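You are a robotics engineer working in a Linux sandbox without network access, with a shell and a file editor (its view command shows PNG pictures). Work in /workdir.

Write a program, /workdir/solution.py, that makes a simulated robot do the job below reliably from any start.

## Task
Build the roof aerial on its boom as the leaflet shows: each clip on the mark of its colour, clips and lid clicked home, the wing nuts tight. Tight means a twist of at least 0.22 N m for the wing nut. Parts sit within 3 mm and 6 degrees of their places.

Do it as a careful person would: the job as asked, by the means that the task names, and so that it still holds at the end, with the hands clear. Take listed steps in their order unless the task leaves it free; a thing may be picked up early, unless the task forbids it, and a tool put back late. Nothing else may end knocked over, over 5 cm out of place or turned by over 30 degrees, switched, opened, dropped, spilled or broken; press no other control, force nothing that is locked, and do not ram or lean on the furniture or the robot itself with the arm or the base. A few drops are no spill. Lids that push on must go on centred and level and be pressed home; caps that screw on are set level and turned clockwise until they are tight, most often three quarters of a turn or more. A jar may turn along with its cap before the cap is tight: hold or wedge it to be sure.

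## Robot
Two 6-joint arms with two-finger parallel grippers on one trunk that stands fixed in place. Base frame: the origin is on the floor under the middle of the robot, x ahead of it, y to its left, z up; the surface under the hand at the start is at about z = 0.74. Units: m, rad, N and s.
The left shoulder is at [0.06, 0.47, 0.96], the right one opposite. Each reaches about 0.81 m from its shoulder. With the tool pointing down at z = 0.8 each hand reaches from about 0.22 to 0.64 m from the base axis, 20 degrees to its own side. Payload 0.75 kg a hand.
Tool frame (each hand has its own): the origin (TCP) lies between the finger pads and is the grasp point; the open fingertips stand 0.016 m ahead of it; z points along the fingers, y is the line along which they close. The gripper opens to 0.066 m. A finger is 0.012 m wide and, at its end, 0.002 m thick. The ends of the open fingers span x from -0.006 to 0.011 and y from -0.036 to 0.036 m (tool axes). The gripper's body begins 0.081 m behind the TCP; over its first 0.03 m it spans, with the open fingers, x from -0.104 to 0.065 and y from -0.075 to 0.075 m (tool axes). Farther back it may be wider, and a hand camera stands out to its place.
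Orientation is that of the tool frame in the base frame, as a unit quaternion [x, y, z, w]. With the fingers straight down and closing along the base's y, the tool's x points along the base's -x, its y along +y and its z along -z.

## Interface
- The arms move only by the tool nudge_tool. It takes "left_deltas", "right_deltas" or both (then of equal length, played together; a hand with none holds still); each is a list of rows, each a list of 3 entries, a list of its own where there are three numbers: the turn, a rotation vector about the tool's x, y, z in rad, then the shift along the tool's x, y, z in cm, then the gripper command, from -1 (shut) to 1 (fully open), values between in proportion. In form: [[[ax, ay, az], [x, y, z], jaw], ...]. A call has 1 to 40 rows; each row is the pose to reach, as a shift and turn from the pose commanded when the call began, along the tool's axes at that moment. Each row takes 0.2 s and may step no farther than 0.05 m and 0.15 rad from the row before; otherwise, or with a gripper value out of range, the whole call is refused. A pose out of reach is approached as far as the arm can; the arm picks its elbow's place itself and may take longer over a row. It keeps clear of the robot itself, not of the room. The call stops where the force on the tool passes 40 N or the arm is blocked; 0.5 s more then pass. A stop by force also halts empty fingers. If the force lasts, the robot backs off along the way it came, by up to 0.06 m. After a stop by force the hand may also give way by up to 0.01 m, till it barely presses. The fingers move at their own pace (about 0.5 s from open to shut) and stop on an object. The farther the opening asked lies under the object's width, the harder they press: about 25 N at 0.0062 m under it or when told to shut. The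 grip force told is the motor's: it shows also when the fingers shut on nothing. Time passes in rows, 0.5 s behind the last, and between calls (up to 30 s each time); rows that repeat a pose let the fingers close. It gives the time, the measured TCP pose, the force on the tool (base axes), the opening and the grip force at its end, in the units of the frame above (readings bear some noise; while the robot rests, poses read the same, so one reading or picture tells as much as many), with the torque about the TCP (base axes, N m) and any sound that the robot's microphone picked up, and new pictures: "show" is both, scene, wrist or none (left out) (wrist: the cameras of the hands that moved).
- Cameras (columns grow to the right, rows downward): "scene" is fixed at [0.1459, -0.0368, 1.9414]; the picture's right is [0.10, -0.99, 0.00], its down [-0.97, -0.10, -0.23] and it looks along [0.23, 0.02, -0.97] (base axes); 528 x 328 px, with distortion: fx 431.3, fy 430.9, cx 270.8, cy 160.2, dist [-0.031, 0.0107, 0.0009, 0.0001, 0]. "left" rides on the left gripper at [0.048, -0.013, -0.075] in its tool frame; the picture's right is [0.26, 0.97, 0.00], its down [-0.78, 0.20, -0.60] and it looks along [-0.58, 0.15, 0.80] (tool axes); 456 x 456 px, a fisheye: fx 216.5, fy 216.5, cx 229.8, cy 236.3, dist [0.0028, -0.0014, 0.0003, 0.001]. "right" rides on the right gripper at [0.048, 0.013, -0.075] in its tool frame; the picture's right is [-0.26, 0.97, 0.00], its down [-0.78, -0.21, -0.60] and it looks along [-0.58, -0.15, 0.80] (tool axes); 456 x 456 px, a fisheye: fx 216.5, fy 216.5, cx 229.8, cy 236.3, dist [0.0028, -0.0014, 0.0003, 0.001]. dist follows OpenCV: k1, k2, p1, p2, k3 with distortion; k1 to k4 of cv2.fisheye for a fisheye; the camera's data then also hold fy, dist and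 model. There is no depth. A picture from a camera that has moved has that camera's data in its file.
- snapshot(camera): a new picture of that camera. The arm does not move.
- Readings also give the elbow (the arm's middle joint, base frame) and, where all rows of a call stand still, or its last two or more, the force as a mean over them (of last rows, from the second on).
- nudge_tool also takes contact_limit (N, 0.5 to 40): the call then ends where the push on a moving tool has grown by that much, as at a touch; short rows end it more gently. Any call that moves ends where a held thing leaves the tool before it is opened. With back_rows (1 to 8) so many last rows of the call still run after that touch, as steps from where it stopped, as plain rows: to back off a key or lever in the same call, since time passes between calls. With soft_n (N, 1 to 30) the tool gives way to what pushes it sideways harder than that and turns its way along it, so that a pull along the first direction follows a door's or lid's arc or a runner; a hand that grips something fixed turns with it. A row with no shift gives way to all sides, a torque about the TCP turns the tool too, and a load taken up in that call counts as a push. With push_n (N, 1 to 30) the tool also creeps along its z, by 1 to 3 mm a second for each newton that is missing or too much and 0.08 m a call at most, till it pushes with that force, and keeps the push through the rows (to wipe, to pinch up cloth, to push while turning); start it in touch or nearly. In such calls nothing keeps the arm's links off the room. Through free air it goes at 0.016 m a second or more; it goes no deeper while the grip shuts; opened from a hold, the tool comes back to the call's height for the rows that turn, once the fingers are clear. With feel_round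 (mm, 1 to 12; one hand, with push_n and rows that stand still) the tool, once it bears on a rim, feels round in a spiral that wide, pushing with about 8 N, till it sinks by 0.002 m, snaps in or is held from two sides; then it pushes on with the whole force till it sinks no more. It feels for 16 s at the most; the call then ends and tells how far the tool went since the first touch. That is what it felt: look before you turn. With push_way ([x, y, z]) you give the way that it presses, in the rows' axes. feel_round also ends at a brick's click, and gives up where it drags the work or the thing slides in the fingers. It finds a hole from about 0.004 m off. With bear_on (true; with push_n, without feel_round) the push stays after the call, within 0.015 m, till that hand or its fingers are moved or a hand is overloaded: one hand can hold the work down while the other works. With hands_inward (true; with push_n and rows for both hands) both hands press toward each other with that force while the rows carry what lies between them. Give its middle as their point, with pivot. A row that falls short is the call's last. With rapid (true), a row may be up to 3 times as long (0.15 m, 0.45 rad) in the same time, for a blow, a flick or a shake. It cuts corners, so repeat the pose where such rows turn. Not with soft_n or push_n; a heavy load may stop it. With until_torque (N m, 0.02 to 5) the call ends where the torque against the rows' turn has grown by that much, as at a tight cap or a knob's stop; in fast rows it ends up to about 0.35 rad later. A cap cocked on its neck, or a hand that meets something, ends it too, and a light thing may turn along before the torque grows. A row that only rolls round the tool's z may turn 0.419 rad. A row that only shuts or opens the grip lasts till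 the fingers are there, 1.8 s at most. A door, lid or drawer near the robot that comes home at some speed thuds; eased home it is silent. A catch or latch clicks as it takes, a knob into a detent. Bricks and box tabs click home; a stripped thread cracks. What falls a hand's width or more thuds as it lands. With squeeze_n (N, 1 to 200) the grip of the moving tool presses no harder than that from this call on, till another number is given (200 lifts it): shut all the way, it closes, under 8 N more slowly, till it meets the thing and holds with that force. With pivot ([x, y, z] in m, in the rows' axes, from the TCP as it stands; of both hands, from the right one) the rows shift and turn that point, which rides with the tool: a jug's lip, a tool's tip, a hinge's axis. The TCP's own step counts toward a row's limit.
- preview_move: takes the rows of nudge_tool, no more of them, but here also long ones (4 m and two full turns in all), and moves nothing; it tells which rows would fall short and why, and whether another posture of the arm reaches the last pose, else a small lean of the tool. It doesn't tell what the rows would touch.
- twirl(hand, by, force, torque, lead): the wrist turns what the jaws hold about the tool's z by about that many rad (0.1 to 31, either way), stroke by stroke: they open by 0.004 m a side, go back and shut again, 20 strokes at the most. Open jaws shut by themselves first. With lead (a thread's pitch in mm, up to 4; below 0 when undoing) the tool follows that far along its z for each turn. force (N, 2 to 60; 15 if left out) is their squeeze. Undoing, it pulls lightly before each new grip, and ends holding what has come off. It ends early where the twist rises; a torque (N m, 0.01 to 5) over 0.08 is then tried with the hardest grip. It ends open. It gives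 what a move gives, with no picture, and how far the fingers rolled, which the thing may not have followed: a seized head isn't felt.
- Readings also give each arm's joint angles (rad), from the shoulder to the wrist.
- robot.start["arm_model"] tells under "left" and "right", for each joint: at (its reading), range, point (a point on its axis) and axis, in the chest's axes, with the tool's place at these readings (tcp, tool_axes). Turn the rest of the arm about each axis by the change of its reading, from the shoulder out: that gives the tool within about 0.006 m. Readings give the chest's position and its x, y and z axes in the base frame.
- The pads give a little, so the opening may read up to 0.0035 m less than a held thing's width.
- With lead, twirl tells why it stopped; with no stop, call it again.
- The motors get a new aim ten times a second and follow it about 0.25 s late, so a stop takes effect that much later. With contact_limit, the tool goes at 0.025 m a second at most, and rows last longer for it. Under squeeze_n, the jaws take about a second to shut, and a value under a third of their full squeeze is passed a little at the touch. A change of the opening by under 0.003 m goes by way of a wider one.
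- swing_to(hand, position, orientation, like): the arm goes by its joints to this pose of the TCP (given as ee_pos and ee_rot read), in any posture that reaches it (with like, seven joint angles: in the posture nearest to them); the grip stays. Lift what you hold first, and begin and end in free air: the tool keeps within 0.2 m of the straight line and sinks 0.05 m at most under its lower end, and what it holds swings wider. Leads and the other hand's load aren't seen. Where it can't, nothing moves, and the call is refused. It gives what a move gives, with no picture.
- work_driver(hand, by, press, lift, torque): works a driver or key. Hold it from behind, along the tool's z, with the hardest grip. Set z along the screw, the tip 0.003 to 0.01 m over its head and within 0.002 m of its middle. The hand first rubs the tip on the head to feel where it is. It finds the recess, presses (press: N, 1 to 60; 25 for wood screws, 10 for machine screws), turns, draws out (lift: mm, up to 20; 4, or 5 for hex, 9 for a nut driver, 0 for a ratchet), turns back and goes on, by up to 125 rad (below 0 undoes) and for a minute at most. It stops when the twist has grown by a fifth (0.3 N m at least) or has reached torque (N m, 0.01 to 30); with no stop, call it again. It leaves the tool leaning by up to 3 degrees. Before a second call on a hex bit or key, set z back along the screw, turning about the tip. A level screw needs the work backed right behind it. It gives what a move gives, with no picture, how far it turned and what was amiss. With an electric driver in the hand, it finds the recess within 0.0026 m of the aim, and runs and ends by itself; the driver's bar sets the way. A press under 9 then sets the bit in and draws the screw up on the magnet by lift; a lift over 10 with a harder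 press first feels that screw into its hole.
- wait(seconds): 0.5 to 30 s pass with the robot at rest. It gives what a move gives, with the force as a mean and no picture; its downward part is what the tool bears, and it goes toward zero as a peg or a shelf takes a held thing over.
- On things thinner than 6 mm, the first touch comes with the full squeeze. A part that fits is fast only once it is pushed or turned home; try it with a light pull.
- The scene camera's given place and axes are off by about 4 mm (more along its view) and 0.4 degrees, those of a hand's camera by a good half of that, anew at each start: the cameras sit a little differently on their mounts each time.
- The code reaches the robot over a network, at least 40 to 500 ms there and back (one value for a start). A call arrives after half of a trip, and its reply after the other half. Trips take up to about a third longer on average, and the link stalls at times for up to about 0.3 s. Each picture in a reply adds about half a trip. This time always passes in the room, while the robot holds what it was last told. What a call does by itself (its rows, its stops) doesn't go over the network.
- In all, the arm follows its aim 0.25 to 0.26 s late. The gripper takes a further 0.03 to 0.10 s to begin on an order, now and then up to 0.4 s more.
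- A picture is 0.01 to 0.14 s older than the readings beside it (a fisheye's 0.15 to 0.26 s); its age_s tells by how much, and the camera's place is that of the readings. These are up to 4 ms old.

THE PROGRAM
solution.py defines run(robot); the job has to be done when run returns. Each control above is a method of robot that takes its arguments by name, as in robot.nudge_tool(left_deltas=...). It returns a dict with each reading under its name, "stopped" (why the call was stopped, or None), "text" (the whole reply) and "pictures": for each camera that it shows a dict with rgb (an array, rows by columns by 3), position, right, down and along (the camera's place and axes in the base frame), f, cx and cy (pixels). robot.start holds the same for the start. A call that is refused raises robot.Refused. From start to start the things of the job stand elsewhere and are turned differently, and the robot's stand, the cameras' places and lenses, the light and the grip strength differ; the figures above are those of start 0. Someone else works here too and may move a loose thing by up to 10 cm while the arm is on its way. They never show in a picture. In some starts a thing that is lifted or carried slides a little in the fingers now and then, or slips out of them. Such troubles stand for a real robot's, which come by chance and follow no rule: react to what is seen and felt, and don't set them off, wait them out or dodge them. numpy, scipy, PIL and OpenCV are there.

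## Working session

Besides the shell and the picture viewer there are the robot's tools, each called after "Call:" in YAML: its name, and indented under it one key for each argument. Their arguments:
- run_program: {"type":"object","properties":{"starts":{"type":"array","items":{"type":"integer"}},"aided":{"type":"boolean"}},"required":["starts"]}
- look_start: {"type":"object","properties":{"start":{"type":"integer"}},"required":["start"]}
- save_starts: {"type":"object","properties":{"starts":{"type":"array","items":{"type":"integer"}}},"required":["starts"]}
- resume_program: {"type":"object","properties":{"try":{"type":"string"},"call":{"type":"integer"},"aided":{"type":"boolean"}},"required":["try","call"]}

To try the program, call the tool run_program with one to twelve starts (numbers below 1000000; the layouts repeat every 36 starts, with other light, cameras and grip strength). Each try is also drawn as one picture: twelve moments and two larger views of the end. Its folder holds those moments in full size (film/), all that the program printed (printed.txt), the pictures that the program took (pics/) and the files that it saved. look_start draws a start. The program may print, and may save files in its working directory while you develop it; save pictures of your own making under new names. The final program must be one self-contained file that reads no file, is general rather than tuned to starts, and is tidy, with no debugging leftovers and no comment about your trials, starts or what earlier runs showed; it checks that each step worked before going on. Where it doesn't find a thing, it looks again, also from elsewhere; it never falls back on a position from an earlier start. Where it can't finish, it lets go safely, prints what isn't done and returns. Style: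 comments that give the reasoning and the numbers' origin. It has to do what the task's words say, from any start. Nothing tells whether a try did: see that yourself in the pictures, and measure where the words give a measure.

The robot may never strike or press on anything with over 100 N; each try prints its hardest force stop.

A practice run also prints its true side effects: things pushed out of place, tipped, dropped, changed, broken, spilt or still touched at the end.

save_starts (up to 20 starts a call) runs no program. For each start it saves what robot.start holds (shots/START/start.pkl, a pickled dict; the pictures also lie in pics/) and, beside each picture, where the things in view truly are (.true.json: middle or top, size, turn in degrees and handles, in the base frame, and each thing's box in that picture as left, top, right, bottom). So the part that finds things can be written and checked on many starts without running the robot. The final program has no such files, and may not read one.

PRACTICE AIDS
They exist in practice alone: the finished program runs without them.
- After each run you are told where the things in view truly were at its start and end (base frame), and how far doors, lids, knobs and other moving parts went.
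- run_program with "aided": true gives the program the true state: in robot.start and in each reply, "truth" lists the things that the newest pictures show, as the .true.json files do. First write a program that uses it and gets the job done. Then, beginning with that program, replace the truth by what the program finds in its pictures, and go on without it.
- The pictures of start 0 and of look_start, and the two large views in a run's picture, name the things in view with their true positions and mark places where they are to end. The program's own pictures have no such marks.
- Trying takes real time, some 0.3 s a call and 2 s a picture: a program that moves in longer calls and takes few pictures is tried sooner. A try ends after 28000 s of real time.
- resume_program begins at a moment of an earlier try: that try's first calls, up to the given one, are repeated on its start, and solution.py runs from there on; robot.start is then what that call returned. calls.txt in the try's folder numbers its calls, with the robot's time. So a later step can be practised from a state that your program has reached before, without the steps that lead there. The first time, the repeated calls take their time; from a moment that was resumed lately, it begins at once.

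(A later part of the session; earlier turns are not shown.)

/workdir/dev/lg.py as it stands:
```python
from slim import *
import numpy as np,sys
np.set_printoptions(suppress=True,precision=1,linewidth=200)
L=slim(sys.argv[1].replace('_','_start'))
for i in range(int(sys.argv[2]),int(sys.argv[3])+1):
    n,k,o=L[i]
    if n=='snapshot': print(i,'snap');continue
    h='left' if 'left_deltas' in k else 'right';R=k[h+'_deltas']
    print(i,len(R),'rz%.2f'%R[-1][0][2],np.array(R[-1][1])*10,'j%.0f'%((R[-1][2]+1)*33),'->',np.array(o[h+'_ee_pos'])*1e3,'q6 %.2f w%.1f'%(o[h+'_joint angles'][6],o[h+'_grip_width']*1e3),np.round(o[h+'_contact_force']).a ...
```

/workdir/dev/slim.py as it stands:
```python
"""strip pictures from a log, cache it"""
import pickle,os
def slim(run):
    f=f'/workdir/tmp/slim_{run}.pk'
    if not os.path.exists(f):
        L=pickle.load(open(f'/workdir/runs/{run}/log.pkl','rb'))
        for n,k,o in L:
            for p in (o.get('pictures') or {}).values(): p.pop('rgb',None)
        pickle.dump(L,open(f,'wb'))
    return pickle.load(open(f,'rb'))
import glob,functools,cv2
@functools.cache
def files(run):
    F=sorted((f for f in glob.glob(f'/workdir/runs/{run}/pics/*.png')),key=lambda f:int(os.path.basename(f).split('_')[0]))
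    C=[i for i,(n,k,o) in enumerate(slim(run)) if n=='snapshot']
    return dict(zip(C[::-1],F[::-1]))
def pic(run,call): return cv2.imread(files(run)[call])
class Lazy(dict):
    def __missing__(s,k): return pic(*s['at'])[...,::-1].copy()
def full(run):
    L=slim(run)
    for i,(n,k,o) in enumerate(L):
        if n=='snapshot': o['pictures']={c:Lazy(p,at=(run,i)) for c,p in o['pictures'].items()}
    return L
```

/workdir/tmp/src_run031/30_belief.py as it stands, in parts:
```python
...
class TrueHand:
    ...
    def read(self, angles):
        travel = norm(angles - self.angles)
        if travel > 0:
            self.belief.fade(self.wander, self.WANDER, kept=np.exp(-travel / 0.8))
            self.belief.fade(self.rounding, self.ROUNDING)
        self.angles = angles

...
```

```bash
cd /workdir && sed -n '138,162p;194,220p' runs/031_start86/trace.txt | cut -c1-220; python3 dev/lg.py 031_86 826 874 | cut -c1-200
```

```text
544 == t879 wing nut 1 left tilt 0 w14 firm 1 slide 0 cost 0.7 seat
547   look free w22.0 boom 0.00 part 0.92 0.47 true [-49. 453.  11.] -27.0/0 err [-3.4 -0.3  0.3] 0/0 
556   look held w13.0 boom 0.00 part 0.88 0.39 true [-50. 452.  49.] -26.0/0 err [-3.2  0.5  0.9] -0/1 
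558   look held w13.0 boom 0.90 part 0.81 0.36 true [ -3. 118.  99.] -60.0/1 err [0.4 0.5 0.5] -0/0 off [ 4.3 31.6  0.2]
563   look held w13.0 boom 0.91 part 0.88 0.17 true [  0. 121.  81.] -60.0/1 err [ 0.2  0.5 -3.1] -0/4 off [ 0.6 10.   3.8]
568   look held w13.0 boom 0.92 part 0.78 0.25 true [ -1. 122.  81.] -60.0/4 err [ 0.9  0.2 -0.3] 0/1 off [ 0.1 12.8  0.6]
571   rub [-2.3  1.6] z 822.3 [-4.1  3.7  6.1]
572   rubbed z 821.1 [-4.5  4.2  4.1]
574   look held w13.0 boom 0.91 part 0.92 0.30 true [  1. 120.  76.] -60.0/1 err [ 1.3 -0.1 -0.9] -0/3 off [2.4 7.2 3.6]
574   press False click False Fz [0.6, 3.4, 6.1, 4.1, 2.8] [2.4 7.2 3.6]
576   look held w13.0 boom 0.88 part 0.91 0.36 true [  3. 118.  87.] -60.0/1 err [ 1.1  0.5 -0.5] -0/3 off [ 4.9 18.6  2.9]
576 !!! move it has slid in the fingers
576 free_hand wing nut 1
578   look held w13.0 boom 0.00 part 0.98 0.40 true [-88. 225.  39.] -60.0/7 err [-1.3 -1.   1.1] -0/9 
584   look free w22.0 boom 0.00 part 0.93 0.49 true [-92. 226.  11.] -60.0/0 err [-0.6 -0.3  0.2] 0/0 
584 seek wing nut 1
605 find wing nut 1 True 3 [434.  238.7 741. ] tilt 1
605   sought true [-92. 226.  11.] -60.0/0 err [-1.6 -0.9  1.2] 0/1
605 == t983 wing nut 1 left tilt 0 w14 firm 1 slide 0 cost 0.7 seat
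608   look free w21.9 boom 0.00 part 0.96 0.51 true [-92. 226.  11.] -60.0/0 err [-1.1  0.   1.3] -0/1 
613   look held w12.9 boom 0.00 part 0.92 0.31 true [-92. 227.  49.] -60.0/0 err [-0.1  1.   1.1] -0/1 
615   look held w12.9 boom 0.96 part 0.78 0.28 true [ -5. 119.  97.] -59.0/1 err [ 1.2  0.6 -0.1] -1/1 off [ 4.6 29.   0.6]
625   look held w12.9 boom 0.91 part 0.83 0.16 true [  0. 121.  81.] -60.0/1 err [ 0.6  0.8 -0.4] -0/3 off [ 0.2 12.7  2.9]
628   look held w12.9 boom 0.87 part 0.76 0.18 true [ -1. 121.  79.] -59.0/3 err [ 1.   1.  -0.8] -1/1 off [ 0.2 10.3  0.9]
633   look held w12.9 boom 0.94 part 0.93 0.30 true [  0. 122.  74.] -59.0/0 err [ 0.8 -0.1 -1.1] -1/3 off [0.3 5.  3. ]
778   tight [0.03, 0.09, 0.23, 0.38, 0.41, 0.45, 0.53, 0.11]
783   BADLOOK free w21.6 boom 0.95 part 0.58 0.08 true [  0. 122.  68.] -92.0/0 err [ 0.   0.  -0.1] -58/0 off [0. 0. 0.]
783 == t1238 wing nut 2 left tilt 20 w14 firm 0 slide 0 cost 1.8 table [390.  -2.] lean 0
785   look free w21.6 boom 0.00 part 0.91 0.42 true [-110.  -41.   11.] -43.0/0 err [-0.1 -0.8  0. ] -1/0 
796   look held w13.0 boom 0.00 part 0.92 0.32 true [-109.  -41.   51.] -43.0/0 err [-0.1  0.1 -0.6] -0/0 
798   look held w13.0 boom 0.00 part 0.94 0.19 true [-141.  -13.   35.] -90.0/1 err [-1.  -1.8  1.3] -1/1 
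804   look free w22.0 boom 0.00 part 0.92 0.45 true [-136.  -15.   11.] -90.0/0 err [-1.3 -1.8  0.1] 0/0 
804 == t1273 wing nut 2 left tilt 0 w14 firm 1 slide 0 cost 0.5 seat
806   look free w22.0 boom 0.00 part 0.92 0.56 true [-136.  -15.   11.] -90.0/0 err [-0.9 -1.2  0.1] 0/0 
819   BADLOOK held w13.0 boom 0.00 part 0.75 0.01 true [-132.   -9.   49.] -90.0/1 err [-0.2 -4.2  1.4] 1/1 
821   look held w13.0 boom 0.00 part 0.89 0.38 true [  1. 182. 105.] -60.0/1 err [-0.8 -1.1 -2. ] -0/0 off [ 0.9 25.1  0.6]
825   look held w13.0 boom 0.00 part 0.87 0.41 true [  0. 181.  93.] -59.0/1 err [-1.3 -0.4 -1.6] -1/0 off [ 1.5 13.5  0.5]
827   look held w13.0 boom 0.00 part 0.86 0.35 true [  1. 181.  91.] -60.0/1 err [-0.8 -0.5 -1.2] 0/0 off [ 0.6 11.9  0.1]
832   look held w13.0 boom 0.00 part 0.91 0.33 true [  2. 180.  86.] -60.0/1 err [-0.1 -0.4 -1.7] -0/1 off [2.  6.4 0.4]
832   press True click False Fz [1.4, 1.1, 9.8, 6.6] [2.  6.4 0.4]
833   roll 1.50 w13.0 at 1.55 tz 0.05 Fz 3 z 831.9
847 !!! regrip the fingers missed its hub
860 !!! regrip the fingers missed its hub
872 !!! regrip the fingers missed its hub
872 !!! move the fingers missed its hub
872 free_hand None
872 == t1360 wing nut 2 left tilt 40 w33 firm 0 slide 0 cost 2.2 table [406. 206.] lean 0
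873 !!! move it slipped out of the fingers
873 free_hand None
873 == t1366 wing nut 2 left tilt 40 w33 firm 0 slide 0 cost 2.2 table [406. 206.] lean 0
874 !!! move it slipped out of the fingers
874 free_hand None
826 3 rz0.01 [-1.3  0.8  0.7] j0 -> [536.5 191.  837.8] q6 -0.07 w13.0 [ 2 -1  0] [0.06, 0.15, 0.02]  
827 snap
828 2 rz-0.00 [-0.  0.  4.] j0 -> [536.9 190.6 836. ] q6 -0.07 w13.0 [-1  2  1] [0.07, 0.1, 0.05]  
829 2 rz-0.00 [-0.  0.  4.] j0 -> [537.1 190.4 833. ] q6 -0.07 w13.0 [0 0 1] [0.03, 0.13, 0.02]  
830 2 rz-0.00 [0. 0. 4.] j0 -> [537.6 190.1 832.5] q6 -0.07 w13.0 [ 0  0 10] [0.06, 0.21, -0.04]  
831 2 rz0.00 [-1.   0.1 -4.5] j0 -> [537.7 190.1 832.8] q6 -0.07 w13.0 [-1  2  7] [-0.03, 0.03, -0.01]  
832 snap
833 6 rz1.50 [0. 0. 0.] j0 -> [536.4 187.1 832.7] q6 -1.55 w13.0 [-4  1  3] [-0.08, -0.12, 0.05]  
834 2 rz-0.00 [  0.6   3.8 -13.9] j0 -> [536.9 187.2 833.8] q6 -1.56 w13.0 [-4  3 -1] [-0.07, -0.15, 0.04]  
835 4 rz0.00 [0. 0. 0.] j43 -> [537.7 187.  835.2] q6 -1.56 w43.0 [1 0 0] [0.04, 0.1, 0.0]  
836 3 rz0.00 [  2.4  -0.7 -13.6] j43 -> [536.  192.7 835.3] q6 -1.57 w43.0 [ 1 -1 -3] [-0.04, -0.15, -0.01]  
837 8 rz-3.14 [0. 0. 0.] j43 -> [536.  193.  836.8] q6 1.55 w43.0 [ 2 -1 -2] [-0.01, -0.12, -0.01]  
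838 3 rz0.00 [ 2.7  6.9 27.4] j43 -> [532.9 191.7 831.9] q6 1.57 w43.0 [-2  1  1] [-0.05, -0.01, -0.02]  
839 3 rz0.01 [-0.  -2.6 -0. ] j43 -> [533.2 191.1 830.7] q6 1.57 w43.0 [-4  2  0] [0.07, 0.13, 0.01]  
840 3 rz0.00 [-1.  -4.8 -5. ] j43 -> [537.9 189.6 834.1] q6 1.56 w43.0 [-5  3  0] [0.01, 0.07, 0.01]  
841 3 rz-0.00 [ 0.   3.7 -0. ] j43 -> [536.9 190.4 836.1] q6 1.56 w43.0 [-6  4  0] [-0.08, -0.11, 0.0]  
842 3 rz-0.00 [-0.   3.7  6.4] j43 -> [535.2 191.4 830.8] q6 1.56 w43.0 [-1  1  1] [0.03, 0.05, -0.02]  
843 3 rz-0.01 [-0.  0.  0.] j43 -> [533.9 192.3 828.5] q6 1.56 w43.0 [ 2 -2  1] [0.06, 0.11, 0.01]  
844 3 rz0.00 [ 0.  -3.6 -7.7] j43 -> [536.6 190.3 836.1] q6 1.57 w43.0 [-6  3  0] [0.01, -0.1, -0.01]  
845 3 rz-0.00 [-0.   3.2  5.9] j43 -> [533.5 192.2 829.1] q6 1.57 w43.0 [2 0 0] [0.04, 0.16, 0.01]  
846 3 rz0.00 [ 0.  -3.6 -6.3] j43 -> [535.2 191.4 832. ] q6 1.57 w43.0 [-3  1 -1] [-0.01, -0.02, 0.02]  
847 4 rz0.00 [0. 0. 0.] j0 -> [535.5 191.8 832.5] q6 1.57 w0.0 [-4  3  0] [-0.06, -0.08, 0.0]  
848 2 rz0.00 [0. 0. 0.] j0 -> [535.6 191.7 832.6] q6 1.57 w0.0 [-5  3  0] [-0.08, -0.07, 0.02]  
849 4 rz0.00 [0. 0. 0.] j22 -> [535.7 191.4 833. ] q6 1.57 w22.0 [-5  3 -1] [-0.08, -0.09, -0.03]  
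850 6 rz0.00 [  0.1  -3.4 -41.2] j22 -> [536.2 191.2 854.4] q6 1.57 w22.0 [ 0  1 -3] [-0.07, -0.09, 0.01]  
851 3 rz0.00 [  0.1   0.2 -15. ] j22 -> [535.2 191.5 870.4] q6 1.57 w22.0 [ 0  0 -3] [-0.09, -0.11, -0.01]  
852 snap
853 2 rz-0.00 [-0.7  2.6 11.8] j22 -> [534.9 191.1 870.7] q6 1.57 w22.0 [ 5 -3  1] [0.08, 0.05, -0.03]  
854 4 rz0.00 [0. 0. 0.] j43 -> [534.6 191.5 871.1] q6 1.57 w43.0 [-3  2 -1] [-0.06, -0.06, 0.0]  
855 8 rz-0.00 [ 0.9  2.3 44.8] j43 -> [536.3 190.3 839. ] q6 1.57 w43.0 [-2  1  2] [0.07, 0.08, 0.0]  
856 2 rz-0.00 [0.8 2.1 2.2] j43 -> [533.6 190.8 835.3] q6 1.57 w43.0 [ 2 -2  1] [0.08, 0.11, 0.02]  
857 1 rz0.00 [0. 0. 0.] j43 -> [533.5 190.8 835.1] q6 1.57 w43.0 [2 0 1] [0.1, 0.1, 0.0]  
858 2 rz-0.00 [-0.1 -0.8  2.8] j43 -> [534.6 190.  834.9] q6 1.57 w43.0 [1 0 2] [0.06, 0.11, 0.0]  
859 2 rz-0.00 [-0.   0.1  2.2] j43 -> [534.3 190.4 832.1] q6 1.57 w43.0 [ 1 -2  2] [0.08, 0.12, 0.0]  
860 4 rz0.00 [0. 0. 0.] j0 -> [534.6 190.  829.6] q6 1.57 w4.5 [ 1 -2  4] [0.06, 0.14, 0.03]  
861 2 rz0.00 [0. 0. 0.] j0 -> [534.6 190.  829.4] q6 1.57 w4.5 [ 2 -2  4] [0.12, 0.14, -0.02]  
862 4 rz0.00 [0. 0. 0.] j22 -> [533.7 189.9 829.5] q6 1.57 w21.5 [-4  2  1] [-0.04, -0.14, -0.01]  
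863 6 rz0.00 [  0.9  -5.3 -43.8] j22 -> [535.8 189.4 850.8] q6 1.57 w21.5 [ 0 -1 -2] [-0.1, -0.08, 0.02]  
864 3 rz0.00 [  0.4   0.  -15. ] j22 -> [534.4 190.3 863.3] q6 1.57 w21.5 [ 0  1 -2] [-0.11, -0.1, 0.0]  
865 snap
866 2 rz-0.00 [-0.6  2.8 11.8] j22 -> [534.  190.7 864. ] q6 1.57 w21.5 [-2  1 -1] [-0.04, -0.08, -0.01]  
867 4 rz0.00 [0. 0. 0.] j43 -> [534.5 190.9 864.4] q6 1.57 w42.5 [-2  1 -1] [-0.07, -0.16, 0.01]  
868 6 rz-0.00 [ 0.7  2.8 38.6] j43 -> [536.  190.3 841. ] q6 1.57 w42.5 [1 0 2] [0.07, 0.12, -0.01]  
869 2 rz0.00 [0.8 0.9 3.1] j43 -> [535.2 190.  838.2] q6 1.57 w42.5 [ 1 -1  2] [0.02, 0.1, -0.04]  
870 1 rz0.00 [0. 0. 0.] j43 -> [535. 190. 838.] q6 1.57 w42.5 [1 0 2] [0.08, 0.1, 0.0]  
871 2 rz0.00 [-0.4 -0.1  6.5] j43 -> [534.7 190.2 833. ] q6 1.57 w42.5 [1 0 2] [0.06, 0.12, -0.03]  
872 4 rz0.00 [0. 0. 0.] j0 -> [534.1 190.7 831.6] q6 1.57 w0.0 [1 0 1] [0.07, 0.15, 0.0]  
873 17 rz-1.05 [-12.8  11.9 -49.5] j0 -> [527.6 207.2 861.2] q6 1.73 w0.0 [ 5 -2 -1] [-0.03, 0.07, -0.15]  
874 5 rz0.01 [ 0.9  1.6 -2.4] j0 -> [525.8 208.6 862.8] q6 1.75 w0.0 [ 2 -1 -3] [0.01, -0.1, 0.08]  
```

```bash
cd /workdir && cat > dev/s3.py <<'E'
import sys,glob,re
import numpy as np
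rows=[]
for run in sys.argv[1:]:
  for f in sorted(glob.glob(f'runs/{run}_*/trace.txt')):
    L=open(f).read().split('\n'); cur=None; rub=False
    for i,l in enumerate(L):
        if ' == ' in l: cur=re.search(r'wing nut (\d)',l); rub=False
        if not cur: continue
        if ' rub ' in l: rub=True
        if ' press ' in l:
            t=re.search(r'true \[([^\]]*)\] \S+ err \[([^\]]*)\]',L[i-1])
            if not t: continue
            tr=np.array(t[1].split(),float); er=np.array(t[2].split(),float)
            o=np.array(re.findall(r'\[([^\]]*)\]',l)[-1].split(),float)
            sy=min((122,180,264),key=lambda y:abs(y-tr[1])); z0=68 if sy==122 else 78
            rows.append((tr[2]-z0,np.hypot(tr[0],tr[1]-sy),o[0],o[1],rub,'True' in l.split('click')[0],f[5:16],l.split()[0],sy)); rub=False
for r in sorted(rows): print('true z %.0f aside %.1f | est aside %.1f above %.1f rub %d ok %d %s %s y%d'%r)
E
python3 dev/s3.py 027 030 031
```

```text
true z 6 aside 0.0 | est aside 0.1 above 6.1 rub 0 ok 1 030_start75 707 y180
true z 6 aside 0.0 | est aside 0.1 above 6.3 rub 0 ok 1 030_start66 971 y264
true z 6 aside 0.0 | est aside 0.2 above 5.6 rub 1 ok 1 031_start98 697 y180
true z 6 aside 0.0 | est aside 0.3 above 5.0 rub 0 ok 1 031_start86 633 y122
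true z 6 aside 0.0 | est aside 0.3 above 5.9 rub 0 ok 1 027_start69 777 y180
true z 6 aside 0.0 | est aside 0.3 above 6.0 rub 0 ok 1 027_start56 902 y180
true z 6 aside 0.0 | est aside 0.3 above 6.5 rub 1 ok 1 030_start79 630 y180
true z 6 aside 0.0 | est aside 0.4 above 5.2 rub 0 ok 1 031_start95 870 y180
true z 6 aside 0.0 | est aside 0.4 above 5.6 rub 0 ok 1 027_start69 600 y122
true z 6 aside 0.0 | est aside 0.4 above 6.7 rub 1 ok 1 031_start98 883 y264
true z 6 aside 0.0 | est aside 0.5 above 4.2 rub 0 ok 1 031_start91 514 y122
true z 6 aside 0.0 | est aside 0.5 above 5.3 rub 0 ok 1 031_start93 516 y122
true z 6 aside 0.0 | est aside 0.5 above 5.4 rub 0 ok 1 031_start95 1118 y264
true z 6 aside 0.0 | est aside 0.5 above 5.8 rub 0 ok 1 027_start64 725 y180
true z 6 aside 0.0 | est aside 0.5 above 6.4 rub 0 ok 1 027_start49 578 y122
true z 6 aside 0.0 | est aside 0.5 above 6.8 rub 0 ok 1 027_start66 1128 y180
true z 6 aside 0.0 | est aside 0.6 above 3.8 rub 0 ok 1 030_start81 653 y180
true z 6 aside 0.0 | est aside 0.6 above 5.1 rub 0 ok 1 027_start56 745 y122
true z 6 aside 0.0 | est aside 0.6 above 5.8 rub 0 ok 1 031_start97 734 y180
true z 6 aside 0.0 | est aside 0.6 above 6.3 rub 0 ok 1 030_start72 594 y122
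true z 6 aside 0.0 | est aside 0.7 above 5.5 rub 0 ok 1 027_start69 958 y264
true z 6 aside 0.0 | est aside 0.7 above 5.7 rub 0 ok 1 030_start81 799 y264
true z 6 aside 0.0 | est aside 0.7 above 5.7 rub 0 ok 1 031_start91 834 y264
true z 6 aside 0.0 | est aside 0.8 above 4.6 rub 0 ok 1 030_start78 530 y122
true z 6 aside 0.0 | est aside 0.8 above 5.1 rub 0 ok 1 027_start64 890 y264
true z 6 aside 0.0 | est aside 0.8 above 5.2 rub 0 ok 1 031_start99 687 y122
true z 6 aside 0.0 | est aside 0.8 above 5.8 rub 0 ok 1 027_start64 596 y122
true z 6 aside 0.0 | est aside 0.8 above 6.3 rub 1 ok 1 031_start98 507 y122
true z 6 aside 0.0 | est aside 0.9 above 5.1 rub 0 ok 1 027_start49 757 y180
true z 6 aside 0.0 | est aside 0.9 above 5.7 rub 1 ok 1 031_start97 568 y122
true z 6 aside 0.0 | est aside 0.9 above 6.4 rub 1 ok 1 030_start81 521 y122
true z 6 aside 0.0 | est aside 0.9 above 6.9 rub 0 ok 1 027_start66 993 y122
true z 6 aside 0.0 | est aside 1.0 above 5.7 rub 0 ok 1 031_start99 873 y180
true z 6 aside 0.0 | est aside 1.1 above 4.3 rub 0 ok 1 030_start79 481 y122
true z 6 aside 0.0 | est aside 1.3 above 4.7 rub 0 ok 1 027_start58 1422 y264
true z 6 aside 0.0 | est aside 1.5 above 5.8 rub 1 ok 1 031_start97 974 y264
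true z 6 aside 1.0 | est aside 0.3 above 6.9 rub 0 ok 1 027_start49 972 y264
true z 6 aside 1.0 | est aside 0.4 above 5.9 rub 0 ok 1 031_start95 704 y122
true z 6 aside 1.0 | est aside 0.4 above 6.7 rub 0 ok 1 030_start79 808 y264
true z 6 aside 1.0 | est aside 0.6 above 5.5 rub 0 ok 1 027_start56 1061 y264
true z 6 aside 1.0 | est aside 0.6 above 5.7 rub 0 ok 1 030_start66 832 y180
true z 6 aside 1.0 | est aside 0.6 above 5.7 rub 0 ok 1 030_start75 557 y122
true z 6 aside 1.0 | est aside 0.6 above 5.8 rub 0 ok 1 030_start66 684 y122
true z 6 aside 1.0 | est aside 0.7 above 6.1 rub 0 ok 1 027_start60 643 y122
true z 6 aside 1.0 | est aside 0.7 above 6.4 rub 0 ok 1 027_start58 1107 y122
true z 6 aside 1.0 | est aside 0.8 above 5.3 rub 0 ok 1 027_start58 1266 y180
true z 6 aside 1.0 | est aside 0.8 above 5.5 rub 1 ok 1 030_start75 890 y264
true z 6 aside 1.0 | est aside 0.8 above 5.7 rub 0 ok 1 030_start78 685 y180
true z 6 aside 1.0 | est aside 0.8 above 6.1 rub 0 ok 1 027_start60 995 y264
true z 6 aside 1.0 | est aside 1.0 above 4.7 rub 0 ok 1 031_start99 1022 y264
true z 6 aside 1.0 | est aside 1.0 above 4.8 rub 0 ok 1 030_start72 742 y180
true z 6 aside 1.0 | est aside 1.0 above 4.8 rub 0 ok 1 031_start93 670 y180
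true z 6 aside 1.0 | est aside 1.2 above 5.2 rub 0 ok 1 027_start60 809 y180
true z 6 aside 1.0 | est aside 1.4 above 5.2 rub 0 ok 1 030_start78 821 y264
true z 6 aside 1.0 | est aside 1.6 above 4.6 rub 0 ok 1 031_start91 658 y180
true z 6 aside 1.0 | est aside 1.8 above 5.0 rub 0 ok 1 031_start93 825 y264
true z 6 aside 1.0 | est aside 2.0 above 5.2 rub 0 ok 1 030_start72 1125 y264
true z 8 aside 2.0 | est aside 1.6 above 9.8 rub 1 ok 0 031_start98 871 y264
true z 8 aside 2.0 | est aside 2.0 above 6.4 rub 0 ok 1 031_start86 832 y180
true z 8 aside 2.2 | est aside 1.0 above 9.2 rub 0 ok 0 027_start58 1094 y122
true z 8 aside 2.2 | est aside 2.4 above 7.2 rub 1 ok 0 031_start86 574 y122
true z 8 aside 3.2 | est aside 1.9 above 7.7 rub 0 ok 0 027_start64 574 y122
true z 8 aside 3.2 | est aside 2.4 above 8.6 rub 0 ok 0 027_start60 983 y264
true z 8 aside 3.2 | est aside 2.4 above 10.0 rub 0 ok 0 027_start49 922 y264
true z 8 aside 3.6 | est aside 2.6 above 8.2 rub 1 ok 0 030_start79 794 y264
true z 8 aside 4.1 | est aside 3.0 above 8.2 rub 1 ok 0 031_start97 923 y264
true z 8 aside 4.2 | est aside 3.0 above 8.3 rub 0 ok 0 027_start49 936 y264
true z 8 aside 5.0 | est aside 4.1 above 8.9 rub 0 ok 0 027_start66 975 y122
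```

```bash
cd /workdir && cat dev/res.py dev/xb.py dev/ed.py dev/mk.sh; cat src/55_parts.py src/60_plan.py
```

```text
def resume(run, call, moves):
    global BASE
    BASE = call
    def survey(j):
        load(j, pickle.load(open(f'/workdir/runs/{run}/state{call}.pk', 'rb')))
    Job.survey = survey
    ts = Job.take_stock; n = itertools.count()
    Job.take_stock = lambda j: ts(j) if next(n) < moves else []
    init = Job.__init__
    def patched(j, robot):
        L = pickle.load(open(f'/workdir/runs/{run}/log.pkl', 'rb'))
        robot.start = dict(next(o for n, k, o in L[call::-1] if n == 'nudge_tool'), pictures=L[0][2]['pictures']); robot.log[0][2].setdefault('clock', 0)
        robot.truth += [next(t for n, k, o in L for t in o.get('truth') or [] if 'boom' in t['name'])] if L[0][2].get('truth') else []
        init(j, robot)
    Job.__init__ = patched

resume('027_start58', 485, 5)
_insert = Job.insert
def insert(j, part, seat):
    arm = j.arm; arm.clicked = False
    j.travel(raised(j.room.boom.pose @ seat, part.hover + 15 * MM) @ inv(part.local))
    for x, y in ((2.2, 0), (0, 2.2), (-2.2, 0), (0, -2.2)):
        j.look_at_held()
        j.line_up(part, pose((x * MM, y * MM, 0)) @ seat); h = arm.hand.pose
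        j.press(part, pose((x * MM / 3, y * MM / 3, 0)) @ seat)
        if part.fixing == 'thread': arm.roll(-.6, .3)
        arm.slide(raised(h, 5 * MM))
    _insert(j, part, seat)
Job.insert = insert
Job.screw = lambda j, n: 0
WALL=1500
def sub(f,*pairs):
    f='/workdir/'+f;s=open(f).read()
    for a,b in pairs:
        assert s.count(a)==1,(f,a,s.count(a));s=s.replace(a,b)
    open(f,'w').write(s)
def between(f,a,b,new):
    f='/workdir/'+f;s=open(f).read();i=s.index(a);j=s.index(b,i) if b else len(s);open(f,'w').write(s[:i]+new+s[j:])
#!/bin/bash
# mk.sh [experiment]: dev build with logging
cd /workdir; cat src/[0-9]*.py $(for f in "$@"; do echo dev/$f.py; done) dev/logwrap.py > solution.py; python3 -c "import ast;ast.parse(open('solution.py').read())"
# ---------------------------------------------------------------- grips and seats

# The hand's pose in the part's frame, the part's width there, the grip's cost (1 is as
# much as setting the part down once more), and whether it will do to seat the part.
Grip = collections.namedtuple('Grip', 'pose width cost firm')
FROM_ABOVE, ALL_ROUND, ASKEW = range(-50, 51, 10), range(-180, 180, 10), (-16, -8, 8, 16)
FINGER_ROOM = 8 * MM
BACKED = pose((0, 0, -20 * MM))


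def grips(middles, turns, width, cost=0.0, rolls=(0,), pitches=FROM_ABOVE, pads=(2, 0, 10)):
    """Grips (mm, degrees) that close along the turned y axis, leaning about x and y.

    The point between the pads, given in the tool's frame, goes to a middle on the part,
    or to its twin half a turn round.
    """
    middles = sorted({(s * x, s * y, z) for x, y, z in middles for s in SIDES})
    made = []
    for middle, turn, flip, roll, pitch in itertools.product(
            np.array(middles) * MM, *map(np.radians, (turns, (0, 180), rolls, pitches))):
        # The pads' lowest corner reaches equally far past the middle however they are pitched.
        rise = (6 * abs(np.cos(pitch)) + 7 * abs(np.sin(pitch)) - 6) * MM * np.sign(np.cos(pitch))
        hand = (pose(middle, (0, 0, turn + flip)) @ pose(turn=(roll, 0, 0))
                @ pose((0, 0, rise), (0, pitch, 0)) @ FINGERS_DOWN @ pose(np.multiply(pads, -MM)))
        made.append(Grip(hand, width * MM, cost + 1 + hand[2, 2], firm=not cost))
    return made


class Part(Thing):
    """A loose thing with its grips, and its seat on the boom.

    The seat is (y, z) in the boom's drawing; from the hover height over it (mm) the part
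    just clears the boom and the studs.
    """

    def __init__(self, belief, name, solids, seat, hover, fixing, all_grips):
        super().__init__(belief, name, solids)
        self.hover, self.fixing, self.fitted = hover * MM, fixing, False
        turns = np.arange(0, 360, 30 if fixing == 'thread' else 180) * DEGREE
        self.seats = np.array([pose(np.r_[0, seat] * MM, (0, 0, turn)) for turn in turns])
        self.middle = self.skin.mean(0) * (0, 0, 1)
        # Its skin thinned to the outermost point in every 5 mm, for the many checks of room.
        outermost = self.skin[np.argsort(-norm((self.skin - self.middle) / self.shape.high, 1, 1))]
        self.cloud = outermost[np.unique(outermost // (5 * MM), axis=0, return_index=True)[1]]
        self.grips = sorted(filter(self.admits, all_grips), key=lambda grip: grip.cost)

    def admits(self, grip):
        """Whether the part itself stays out of the wedges of the open fingers."""
        x, y, z = apply(inv(grip.pose), self.cloud).T
        back, out = 16 * MM - z, abs(y) - grip.width / 2
        in_finger = ((back > 0) & (abs(x - 3 * MM) < 5 * MM + 0.33 * back)
                     & (out > 1.5 * MM) & (out < FINGER_ROOM / 2 + 2 * MM + 0.42 * back))
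        return not (in_finger | (back > 0.09)).any()

    def leaning(self, axis, degrees):
        """Its pose on the table when it leans so far about its x (0) or y (1) axis."""
        turned = pose(turn=np.eye(3)[axis] * degrees * DEGREE) @ pose(-self.middle)
        return raised(turned, -apply(turned, self.shape.starts)[:, 2].min())

    def tips_to(self, axis, degrees):
        """The lean at which it comes to rest when let go at this one."""
        lowest = min((degrees, degrees - 5, degrees + 5),
                     key=lambda angle: apply(self.leaning(axis, angle), self.middle)[2])
        return degrees if lowest == degrees else self.tips_to(axis, lowest)

    def rests(self):
        """The ways it may lie after a fall; standing on end is too unlikely."""
        angles = {(axis, self.tips_to(axis, degrees))
                  for axis in (0, 1) for degrees in range(5, 180, 10)}
        rests = [self.leaning(*lean) for lean in sorted(angles) if lean not in ((1, 0), (1, 180))]
        return [rest for rest in rests if apply(rest, self.middle)[2] < 22 * MM]

    def leans(self):
        """Costs and poses in which to let it go, cheapest those that soonest get it upright."""
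        leans = [(0, UPRIGHT)]
        for axis, side, degrees in itertools.product((0, 1), SIDES, range(10, 121, 10)):
            rest = self.tips_to(axis, degrees + 5)
            leans.append((rest / 30 + abs(degrees - rest) / 25, self.leaning(axis, side * degrees)))
        return sorted(leans, key=lambda lean: lean[0])

    def slipping(self, millimetres, degrees):
        """Standard deviations for sliding and turning on the table, however it lies."""
        up = abs(self.pose[2, :3])
        return doubt(millimetres * (1.02 - up), degrees * (0.02 + up))

    def lay(self, place):
        self.put(None, place, np.zeros(6))
        self.loosen(self.slipping(4, 6))


def leaflet_steps(belief):
    """The parts, step by step; within a step the order is free.

    The grips that have a cost only serve to move a part, or to right one that has fallen.
    """
    part = functools.partial(Part, belief)
    by_legs = grips([(0, 0, 3), (0, 7, 3)], [90], 28.8, 0.6, pitches=ALL_ROUND)
    by_rod = grips([(23, 0, 20), (36, 0, 20), (55, 0, 20)], [0], 8, 0.5,
                   ALL_ROUND, range(-30, 31, 10), pads=(2, 0, 12.5))
    directors = [part(colour + ' director', director_solids(colour), (MARKS[colour], 36), 16,
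                      'click', grips([(0, 0, 23)], [0], 16) + by_rod) for colour in COLOURS]
    dipole = part('dipole', dipole_solids(), (MARKS['black'], 36), 16, 'click',
                  grips([(0, 0, 26)], [0], 40) + grips([(0, 0, 28)], [0], 42, 1.5, ASKEW) + by_legs
                  + grips([(0, 0, 29.5)], [90], 50, 0.2, pitches=ALL_ROUND))
    lid = part('lid', lid_solids(), (MARKS['black'], 66), 10, 'click',
               grips([(0, 0, 13.5)], [0], 40) + grips([(0, 0, 13.5)], [90], 50)
               + grips([(0, 0, 22)], range(0, 180, 15), 9, 0.7)
               + grips([(15, 0, 10.5)], [0], 40, 0.8, pitches=ALL_ROUND)
               + grips([(0, 10, 10.5)], [90], 50, 0.8, pitches=ALL_ROUND))
    saddle = part('saddle', saddle_solids(), (222, 48), 31, None,
                  grips([(0, 0, 7.5)], [90], 32) + grips([(0, 30, 12)], [90], 32, 0.4)
                  + grips([(0, 46, 8)], [90], 32, 0.8, pitches=ALL_ROUND)
                  + grips([(0, 0, 11.5), (0, 30, 11.5), (0, 46, 11.5)], [90], 33, 1.5, ASKEW)
                  + grips([(10, 30, 8), (-10, 30, 8)], [90], 16, 0.8, rolls=(90, -90)))
    reflector = part('reflector', reflector_solids(), (122, 36), 22, None,
                     grips([(0, 0, 20.5)], [0], 26) + grips([(35, 0, 20.5)], [0], 26, 0.7) + by_legs
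                     + grips([(0, 0, 18.5), (35, 0, 18.5)], [0], 28, 1.5, ASKEW)
                     + grips([(30, 7, 19.5), (-30, 7, 19.5)], [0], 3, 0.8, rolls=(90, -90)))
    strap = part('strap', strap_solids(), (222, 64), 15, None,
                 grips([(0, 0, 11)], [90], 26) + grips([(0, 30, 6.2)], [90], 26, 1)
                 + grips([(0, 46, 1.5)], [90], 26, 1, pitches=ALL_ROUND)
                 + grips([(0, 0, 11)], [90], 27, 1.5, ASKEW)
                 + grips([(7, 0, 13.5)], [90], 3, 1, rolls=(90, -90)))
    # A nut is screwed by two of its hub's eight flats, with the wrist in line with it.
    flats = [67.5, 112.5]
    on_nut = (grips([(0, 0, 9)], flats, 14, pitches=[0], pads=(0.5, 0, 10))
              + grips([(0, 0, 9)], flats, 14, 0.2) + grips([(0, 0, 9)], [90], 15, 0.4)
              + grips([(0, 0, 10)], flats + [90], 14.5, 1, ASKEW)
              + grips([(0, 0, 15), (3, 0, 14)], [0], 33, 0.3, pitches=ALL_ROUND)
              + grips([(0, 0, 11)], range(-45, 46, 5), 31, 1.5, pitches=range(-55, 56, 5)))
    nuts = [part(f'wing nut {i}', nut_solids(), seat, 13, 'thread', on_nut)
            for i, seat in enumerate([(122, 57), (180, 67), (264, 67)], 1)]
    return [directors, [dipole], [lid], [saddle, reflector], [strap], nuts]


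# ---------------------------------------------------------------- room to move

# Joint limits (rad) a little inside the true ones, and off the stretched elbow and wrist.
LOWEST = np.array([-2.0, -1.0, 0.45, -2.4, 0.22, -2.9])
HIGHEST = np.array([2.0, 1.205, 2.6, 2.4, 2.0, 2.9])
EASE = np.array([0.1, 0.075, 0.25, 0.8, 0.2, 0.15])


def strain(angles):
    """0 for an easy posture, rising to 1 at a joint's limit, and infinite beyond."""
    slack = (np.minimum(angles - LOWEST, HIGHEST - angles) / EASE).min(-1)
    return np.where(slack >= 0, np.maximum(1 - slack, 0) + 0.03 * abs(angles[..., 5]), np.inf)


def cage(solid, counts):
    """Points on the skin of a solid that is lofted between two rectangles."""
    low, high, _ = solid
    shares = np.mgrid[tuple(slice(0, 1, count * 1j) for count in counts)].reshape(3, -1).T
    u, v, w = shares[(shares % 1 == 0).any(1)].T[..., None]
    corners = low + w[..., None] * (high - low)
    return corners[:, 0] + u * (corners[:, 1] - corners[:, 0]) + v * (corners[:, 3] - corners[:, 0])


@functools.cache
def finger_points(opening):
    sections = (-3, 8.5, 0, 2, 16), (-26, 26, 5, 26, -42), (-21, 21, 5, 28, -76)
    return np.vstack([cage(solid, (4, 3, levels)) for solid, levels
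                      in zip(finger_solids(opening, sections, 'finger'), (10, 3) * 2)])


# The fingers' rail, the brackets on both sides of it, and the wrist. They fill the spans
# that the task gives; their shape is as the other hand's camera shows it.
BODY_POINTS = np.vstack([cage(box(*span, 'body'), counts) for span, counts in (
    ((-22, 22, -75, 75, -115, -78), (3, 9, 3)), ((36, 65, -26, 26, -110, -76), (3, 4, 3)),
    ((-118, -36, -26, 26, -158, -99), (5, 4, 4)), ((-38, 38, -38, 38, -245, -140), (3, 3, 4)))])


class Terrain:
    """Height maps of the table, with some things left out or as if they were fitted."""

    def __init__(self, room, without=(), fitted=()):
        kit = np.zeros_like(room.standing)
        placed = [(thing, thing.pose) for thing in room.things() if thing not in without]
        for thing, place in placed + [(part, room.boom.pose @ part.seats[0]) for part in fitted]:
            skin = apply(place, thing.skin)
            np.maximum.at(kit, cells(skin), np.float32(skin[:, 2] - TABLE))
        # A lying part can pass under the boom and under all that is fitted to it.
        self.low = np.maximum(room.standing, kit * (kit < 45 * MM))
        self.tall = np.max([room.standing, room.overhanging, kit], axis=0)
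        self.roofs, self.bench = widened(self.tall * (self.tall > self.low), 4 * MM), room.bench
        self.by_margin = {}

    def padded(self, margin):
        if margin not in self.by_margin:
            tall = widened(self.tall, margin)
            self.by_margin[margin] = np.where(tall > 0, tall + margin, max(margin - 6 * MM, 0))
        return self.by_margin[margin]

    def covers(self, points):
        return (points[:, 2] - TABLE < self.roofs[cells(points)] - 25 * MM).any()

    def hits(self, poses, points, margin):
        """For each pose, whether any of the points that it carries is within the margin."""
        moved = (poses[:, :3, :3] @ points.T + poses[:, :3, 3:]).transpose(0, 2, 1)
        return (moved[..., 2] - TABLE < self.padded(margin)[cells(moved)]).any(1)

    def hits_hand(self, poses, opening, margin):
        # The body's points lie farther apart, so they get more margin.
        return (self.hits(poses, finger_points(round(opening, 3)), margin)
                | self.hits(poses, BODY_POINTS, min(4 * margin, margin + 8 * MM)))

    def route(self, arm, target):
        """Joint waypoints to a pose: up and back from both ends as far as needs be."""
        def length(first, second):
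            return int(norm((first - second) * SWEEP) / 0.012) + 2

        def toll(first, second):
            way = np.linspace(first, second, length(first, second))
            poses = np.array([arm.hand.pose_at(angles) for angles in way])
            # What slips out of the fingers should fall on the table, not beside it.
            cost = len(way) + 5 * bool(arm.held) * np.sum(~self.bench[cells(poses[:, :3, 3])])
            for margin, price in ((0, 1000), (4 * MM, 100), (16 * MM, 10)):
                hit = self.hits_hand(poses, max(arm.opening, arm.asked_opening), margin)
                if arm.held:
                    hit |= self.hits(poses @ arm.held.local, arm.held.cloud, margin)
                cost += price * hit.sum()
            return cost

        def gates(end):
            place = arm.hand.pose_at(end)
            shifts = itertools.product((0, -0.04, -0.1, -0.2), [0], (0, 0.03, 0.07, 0.12))
            options = [arm.hand.angles_for(pose(shift) @ place) for shift in shifts if any(shift)]
            options += [end - (0, up, 0, 0, 0, 0) for up in (0.1, 0.2, 0.35)]
            return [(0, end)] + [(toll(end, gate), gate) for gate in options
                                 if np.isfinite(strain(gate))]

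        goal = arm.hand.angles_for(target)
        if np.isnan(goal).any():
            raise Setback('out of reach')
        least, best = np.inf, None
        pairs = itertools.product(gates(arm.angles), gates(goal))
        for (leave, first), (enter, second) in sorted(pairs, key=lambda p: p[0][0] + p[1][0]):
            if (leave + length(first, second) + enter < least
                    and (cost := leave + toll(first, second) + enter) < least):
                least, best = cost, [first, second, goal]
        return best


# About how far a radian of each joint sweeps the hand or what it holds.
SWEEP = np.array([0.6, 0.6, 0.4, 0.2, 0.2, 0.15])


# ---------------------------------------------------------------- planning a part's way

Take = collections.namedtuple('Take', 'cost arm grip way_out')
Drop = collections.namedtuple('Drop', 'cost place seat')
NO_TAKE, NO_DROP = Take(np.inf, None, None, None), Drop(np.inf, None, None)


class Planner:
    """Chooses the hand and the grip for a part, and where that grip can bring it."""

    def __init__(self, room, arms, part, without=(), fitted=()):
        self.room, self.arms, self.part = room, arms, part
        self.terrain = Terrain(room, (part, *without), fitted)

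    def effort(self, arm, grip, places):
        """The cost of holding the part at each of these places; infinite where it can't be."""
        poses = places @ grip.pose
        costs = np.maximum(*(strain(arm.hand.rough_angles(raised(poses, up))) for up in (0, 0.045)))
        for margin, price in ((0, np.inf), (2 * MM, 2), (6 * MM, 0.5)):
            left = np.flatnonzero(np.isfinite(costs))
            if len(left):
                hit = self.terrain.hits_hand(poses[left], grip.width + FINGER_ROOM, margin)
                costs[left[hit]] += price
        return costs

    def ways_out(self):
        """Paths that slide the part to where it can be lifted, the shortest first."""
        here, cloud = self.part.pose, self.part.cloud
        if self.part.carrier or not self.terrain.covers(apply(here, cloud)):
            return [here[None]]
        middle, ways = pose(here[:3, 3]), []
        for turn, heading in itertools.product((0, 0.6, -0.6), np.arange(24) * np.pi / 12):
            for length in np.arange(0.02, 0.2, 0.01):
                step = np.array([length * np.cos(heading), length * np.sin(heading), 0, 0, 0, turn])
                end = nudged(middle, step * (1 - 6 * MM / length)) @ inv(middle) @ here
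                if not self.terrain.covers(apply(end, cloud)):
                    steps = np.linspace(0, step, int(length / 0.008) + 2)
                    way = raised([nudged(middle, by) @ inv(middle) @ here for by in steps], 2 * MM)
                    swept = np.vstack([apply(place, cloud) for place in way[1:]])
                    if (swept[:, 2] - TABLE > self.terrain.low[cells(swept)]).all():
                        ways.append((length + 0.1 * abs(turn), np.concatenate([[here], way])))
                    break
        return [way for _, way in sorted(ways, key=lambda pair: pair[0])[:10]]

    def takes(self, grip):
        """How each hand can get the part free with this grip."""
        hand = self.part.pose @ grip.pose
        for arm in self.arms:
            if hand[2, 2] < -0.4 and np.isfinite(self.effort(arm, grip, self.part.pose[None])):
                # Shutting fingers would catch the end of a rod that lies between them.
                cost = grip.cost + 4 * any(self.terrain.hits(hand[None], finger_points(gap), 2 * MM)
                                           for gap in np.arange(0, grip.width, 12 * MM))
                ways = [Take(cost + self.effort(arm, grip, way).max() + 0.08 * (len(way) - 1),
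                             arm, grip, way[1:]) for way in self.ways_out]
                yield min(ways, key=lambda take: take.cost, default=NO_TAKE)

    def best_take(self, onward=lambda arm, grip: 0):
        best = NO_TAKE
        for grip in itertools.takewhile(lambda grip: grip.cost < best.cost, self.part.grips):
            for take in self.takes(grip):
                if take.cost < best.cost:
                    take = take._replace(cost=take.cost + onward(take.arm, grip))
                best = min(best, take, key=lambda take: take.cost)
        return best

    def to_seat(self, arm, grip):
        if not grip.firm:
            return NO_DROP
        places = self.room.boom.pose @ self.part.seats
        # A leaning hand sees less of the seat, and pushes less truly.
        costs = self.effort(arm, grip, places) + 6 * (1 + grip.pose[2, 2])
        return Drop(costs.min(), places[costs.argmin()], self.part.seats[costs.argmin()])

    def spots(self):
        """Bare places for the part, and the cost from each to the seat in one or two grips."""
        free = self.room.bench & (widened(self.terrain.tall, 12 * MM) == 0)
        middles = GRID[::8, ::8][free[::8, ::8]]
        places = []
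        for turn in np.arange(12) * np.pi / 12:
            shadow = apply(about_z(turn), self.part.cloud)[:, :2]
            places += [pose((x, y, TABLE), (0, 0, turn + flip)) for flip in (0, np.pi)
                       for x, y in middles[free[cells(middles[:, None] + shadow)].all(1)]]
        places = np.random.default_rng(0).permutation(places)[:600].reshape(-1, 4, 4)
        holds = [(arm, grip) for arm in self.arms for grip in self.part.grips if grip.cost < 0.5]
        costs = np.array([grip.cost + self.effort(arm, grip, places) for arm, grip in holds])
        seating = np.array([[self.to_seat(arm, grip).cost] for arm, grip in holds])
        relay = (costs + (costs + seating).min(0)).min(1, keepdims=True, initial=np.inf) + 1
        return places, (costs + np.minimum(seating, relay)).min(0)

    def to_table(self, arm, grip):
        """The best bare place, with the part as near to upright as the table lets the hand go."""
        spots, onward = self.spots
        costs = 1 + onward + 0.3 * norm(spots[:, :2, 3] - self.part.pose[:2, 3], axis=1)
        hand = np.vstack([finger_points(round(grip.width + FINGER_ROOM, 3)), BODY_POINTS])
        for cost, lean in self.part.leans:
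            fall = max(0.1 * MM - apply(lean @ grip.pose, hand)[:, 2].min(), 0)
            if fall < 5 * MM:
                places = spots @ raised(lean, fall)
                totals = cost + costs + fall / (5 * MM) + self.effort(arm, grip, places)
                if np.isfinite(totals).any():
                    return Drop(totals.min(), places[totals.argmin()], None)
        return NO_DROP

    def onward(self, arm, grip):
        """The seat if the grip serves well there, else the better of seat and table."""
        direct = self.to_seat(arm, grip)
        if direct.cost < 1:
            return direct
        return min(direct, self.to_table(arm, grip), key=lambda drop: drop.cost)
```

```bash
cd /workdir && awk '$1>=487 && $1<=690' runs/031_start99/trace.txt | cut -c1-200 | head -60
```

```text
487   look free w40.0 boom 0.80 part 0.96 0.57 true [  1. 221.  56.] -90.0/0 err [-0.8  1.   0. ] -0/0 off [0.2 0.  0.2]
487 == t859 reflector left tilt 0 w26 firm 1 slide 0 cost 0.5 seat
490   look free w34.0 boom 0.00 part 0.76 0.58 true [ 61. 342.  10.] -94.0/0 err [-83.3   5.7   0.6] 0/0 
502   look held w25.2 boom 0.00 part 0.75 0.50 true [ 59. 342.  45.] -94.0/1 err [-82.8   5.6   1. ] -0/1 
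504   look held w25.2 boom 0.98 part 0.72 0.43 true [ 84. 127.  89.] -89.0/0 err [-81.7  -1.6   1.6] -0/0 off [ 4.1 44.1  0.9]
510   look held w25.2 boom 0.99 part 0.76 0.45 true [ 82. 121.  69.] -90.0/0 err [-82.    0.3   0.5] -0/0 off [ 0.7 23.   0.2]
515   rub [-1.5  1. ] z 817.4 [-0.2  1.3  8.2]
516   rubbed z 816.8 [-3.7  2.9  4.7]
518   look held w25.2 boom 0.91 part 0.75 0.46 true [ 81. 119.  57.] -90.0/0 err [-81.2   0.7   0.9] -1/0 off [ 2.3 11.4  0.4]
518   press False click False Fz [0.9, 1.7, 8.2, 4.7, 2.9] [ 2.3 11.4  0.4]
520   look held w25.2 boom 0.95 part 0.76 0.45 true [ 80. 120.  72.] -90.0/1 err [-81.8   0.6   1.5] -1/0 off [ 2.3 27.   0.8]
523   look held w25.2 boom 0.99 part 0.74 0.46 true [ 81. 122.  67.] -90.0/1 err [-81.6  -0.    1.3] -0/0 off [ 0.6 21.8  0.2]
528   rub [-1.8  1.3] z 817.5 [ 0.3  1.1 10.4]
529   rubbed z 816.9 [ 0.4 -0.7 10.2]
531   look held w25.2 boom 0.90 part 0.74 0.48 true [ 82. 123.  56.] -90.0/1 err [-81.6  -0.    1.8] -0/0 off [ 1.  11.3  0.5]
531   press False click False Fz [1.1, 3.5, 10.4, 10.2, 2.9] [ 1.  11.3  0.5]
533   look held w25.2 boom 0.94 part 0.72 0.45 true [ 82. 121.  70.] -90.0/1 err [-81.5   0.5   1.8] -0/0 off [ 0.7 25.3  0.4]
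536   look held w25.2 boom 0.99 part 0.75 0.44 true [ 83. 121.  69.] -90.0/0 err [-81.9   0.1   1. ] -0/0 off [ 1.5 23.5  0.3]
541   rub [-1.5  1.4] z 817.6 [ 1.3 -0.6 11.8]
542   rubbed z 817.2 [-1.   0.7  9.4]
544   look held w25.2 boom 0.98 part 0.74 0.46 true [ 82. 120.  57.] -90.0/1 err [-81.6   1.    0.7] -0/1 off [ 1.1 11.2  0.6]
544   press False click False Fz [0.7, 6.2, 11.8, 9.4, 6.4] [ 1.1 11.2  0.6]
546   look held w25.2 boom 0.94 part 0.73 0.45 true [ 81. 122.  71.] -90.0/1 err [-80.9   0.5   1.6] -0/0 off [ 0.6 26.1  0.3]
548   look held w25.2 boom 0.95 part 0.74 0.44 true [ 81. 122.  69.] -90.0/1 err [-81.3  -0.1   2.2] -0/0 off [ 0.3 24.7  0.3]
553   rub [-2.1  1.7] z 817.7 [0.8 0.  7.9]
554   rubbed z 817.1 [-2.6  0.9  7.3]
556   look held w25.2 boom 0.97 part 0.74 0.47 true [ 81. 123.  56.] -90.0/1 err [-81.5   0.2   1.7] -0/0 off [ 1.3 11.2  0.4]
556   press False click False Fz [0.6, 0.0, 7.9, 7.3, 4.1] [ 1.3 11.2  0.4]
558   look held w25.2 boom 0.97 part 0.74 0.45 true [ 81. 123.  72.] -90.0/1 err [-81.6   0.1   2.5] -0/1 off [ 1.3 28.   0.7]
560   look held w25.2 boom 0.97 part 0.74 0.45 true [ 80. 121.  68.] -90.0/1 err [-81.    0.6   1.8] -0/0 off [ 1.1 23.2  0.3]
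565   rub [-1.9  1.5] z 816.7 [-0.1  1.  10. ]
566   rubbed z 816.6 [ 2.8 -2.2 11.2]
568   look held w25.2 boom 0.99 part 0.75 0.46 true [ 81. 120.  57.] -90.0/1 err [-81.    0.4   0.8] -0/0 off [ 1.6 11.3  0.5]
568   press False click False Fz [0.9, 5.7, 10.0, 11.2, 2.2] [ 1.6 11.3  0.5]
570   look held w25.2 boom 0.98 part 0.73 0.44 true [ 81. 120.  72.] -90.0/1 err [-81.5   1.    1.4] -0/0 off [ 1.1 26.9  0.3]
577   look held w25.2 boom 0.93 part 0.74 0.45 true [ 82. 121.  66.] -90.0/1 err [-80.9   1.2   2.1] -1/0 off [ 1.  21.6  0.6]
581   rub [0.3 0.7] z 816.8 [0.  0.3 7.3]
582   rubbed z 817.4 [-4.2  2.6  4.9]
584   look held w25.2 boom 0.95 part 0.74 0.46 true [ 83. 122.  56.] -90.0/1 err [-81.5   1.1   1.8] -0/0 off [ 1.7 11.2  0.4]
584   press False click False Fz [0.4, 2.9, 7.3, 4.9, 6.6] [ 1.7 11.2  0.4]
585 !!! move it does not go home
585 free_hand reflector
587   look held w25.2 boom 0.00 part 0.75 0.46 true [ 72. 337.  35.] -90.0/2 err [-81.6   0.6   4.5] 0/1 
593   look free w34.0 boom 0.00 part 0.70 0.55 true [ 74. 339.  10.] -90.0/0 err [-83.8   0.2   0.6] 0/0 
593 seek reflector
612 find reflector True 3 [602.6 398.1 740. ] tilt 0
612   sought true [ 74. 339.  10.] -90.0/0 err [-0.4  0.9  0.5] 0/0
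612 == t1065 reflector left tilt 0 w26 firm 1 slide 0 cost 0.5 seat
615   look free w34.0 boom 0.00 part 1.00 0.78 true [ 74. 339.  10.] -90.0/0 err [-0.6  0.8  0.6] 0/0 
621   look held w25.5 boom 0.00 part 1.00 0.67 true [ 71. 339.  46.] -90.0/1 err [0.1 0.6 0.3] 0/1 
623   look held w25.5 boom 0.92 part 1.00 0.71 true [  3. 122.  86.] -90.0/1 err [-0.7  0.3  0.6] -0/1 off [ 2.4 40.1  0.5]
625   look held w25.5 boom 0.94 part 1.00 0.71 true [  0. 122.  68.] -90.0/0 err [-0.3  0.1  1.1] -0/0 off [ 0.3 22.6  0.2]
634   look held w25.5 boom 0.82 part 0.99 0.55 true [  1. 121.  46.] -90.0/0 err [-1.   0.6  0.7] -0/0 off [0.5 0.2 0.2]
634   press True click False Fz [1.4, 1.1, 6.8, 11.2, 9.1] [0.5 0.2 0.2]
639   look free w33.7 boom 0.91 part 1.00 0.68 true [  1. 121.  46.] -90.0/0 err [-0.8  0.7  0.5] -0/0 off [0.3 0.  0.4]
639 == t1131 strap left tilt 0 w26 firm 1 slide 0 cost 0.0 seat
641   look free w33.7 boom 0.00 part 1.00 0.66 true [ 79. 465.   7.] -3.0/0 err [-0.8  0.7  0.6] -0/0 
652   look held w25.2 boom 0.00 part 0.98 0.67 true [ 78. 466.  44.] -3.0/1 err [-0.9  0.3 -0.1] -1/1 
654   look held w25.2 boom 0.00 part 0.97 0.62 true [  3. 222. 106.] -90.0/0 err [0.1 1.  0.6] 0/1 off [ 3.3 35.1  0.8]
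656   look held w25.2 boom 0.71 part 0.96 0.59 true [  1. 221.  86.] -90.0/0 err [-0.5  1.7  0.6] -0/0 off [ 0.9 15.1  0.1]
```

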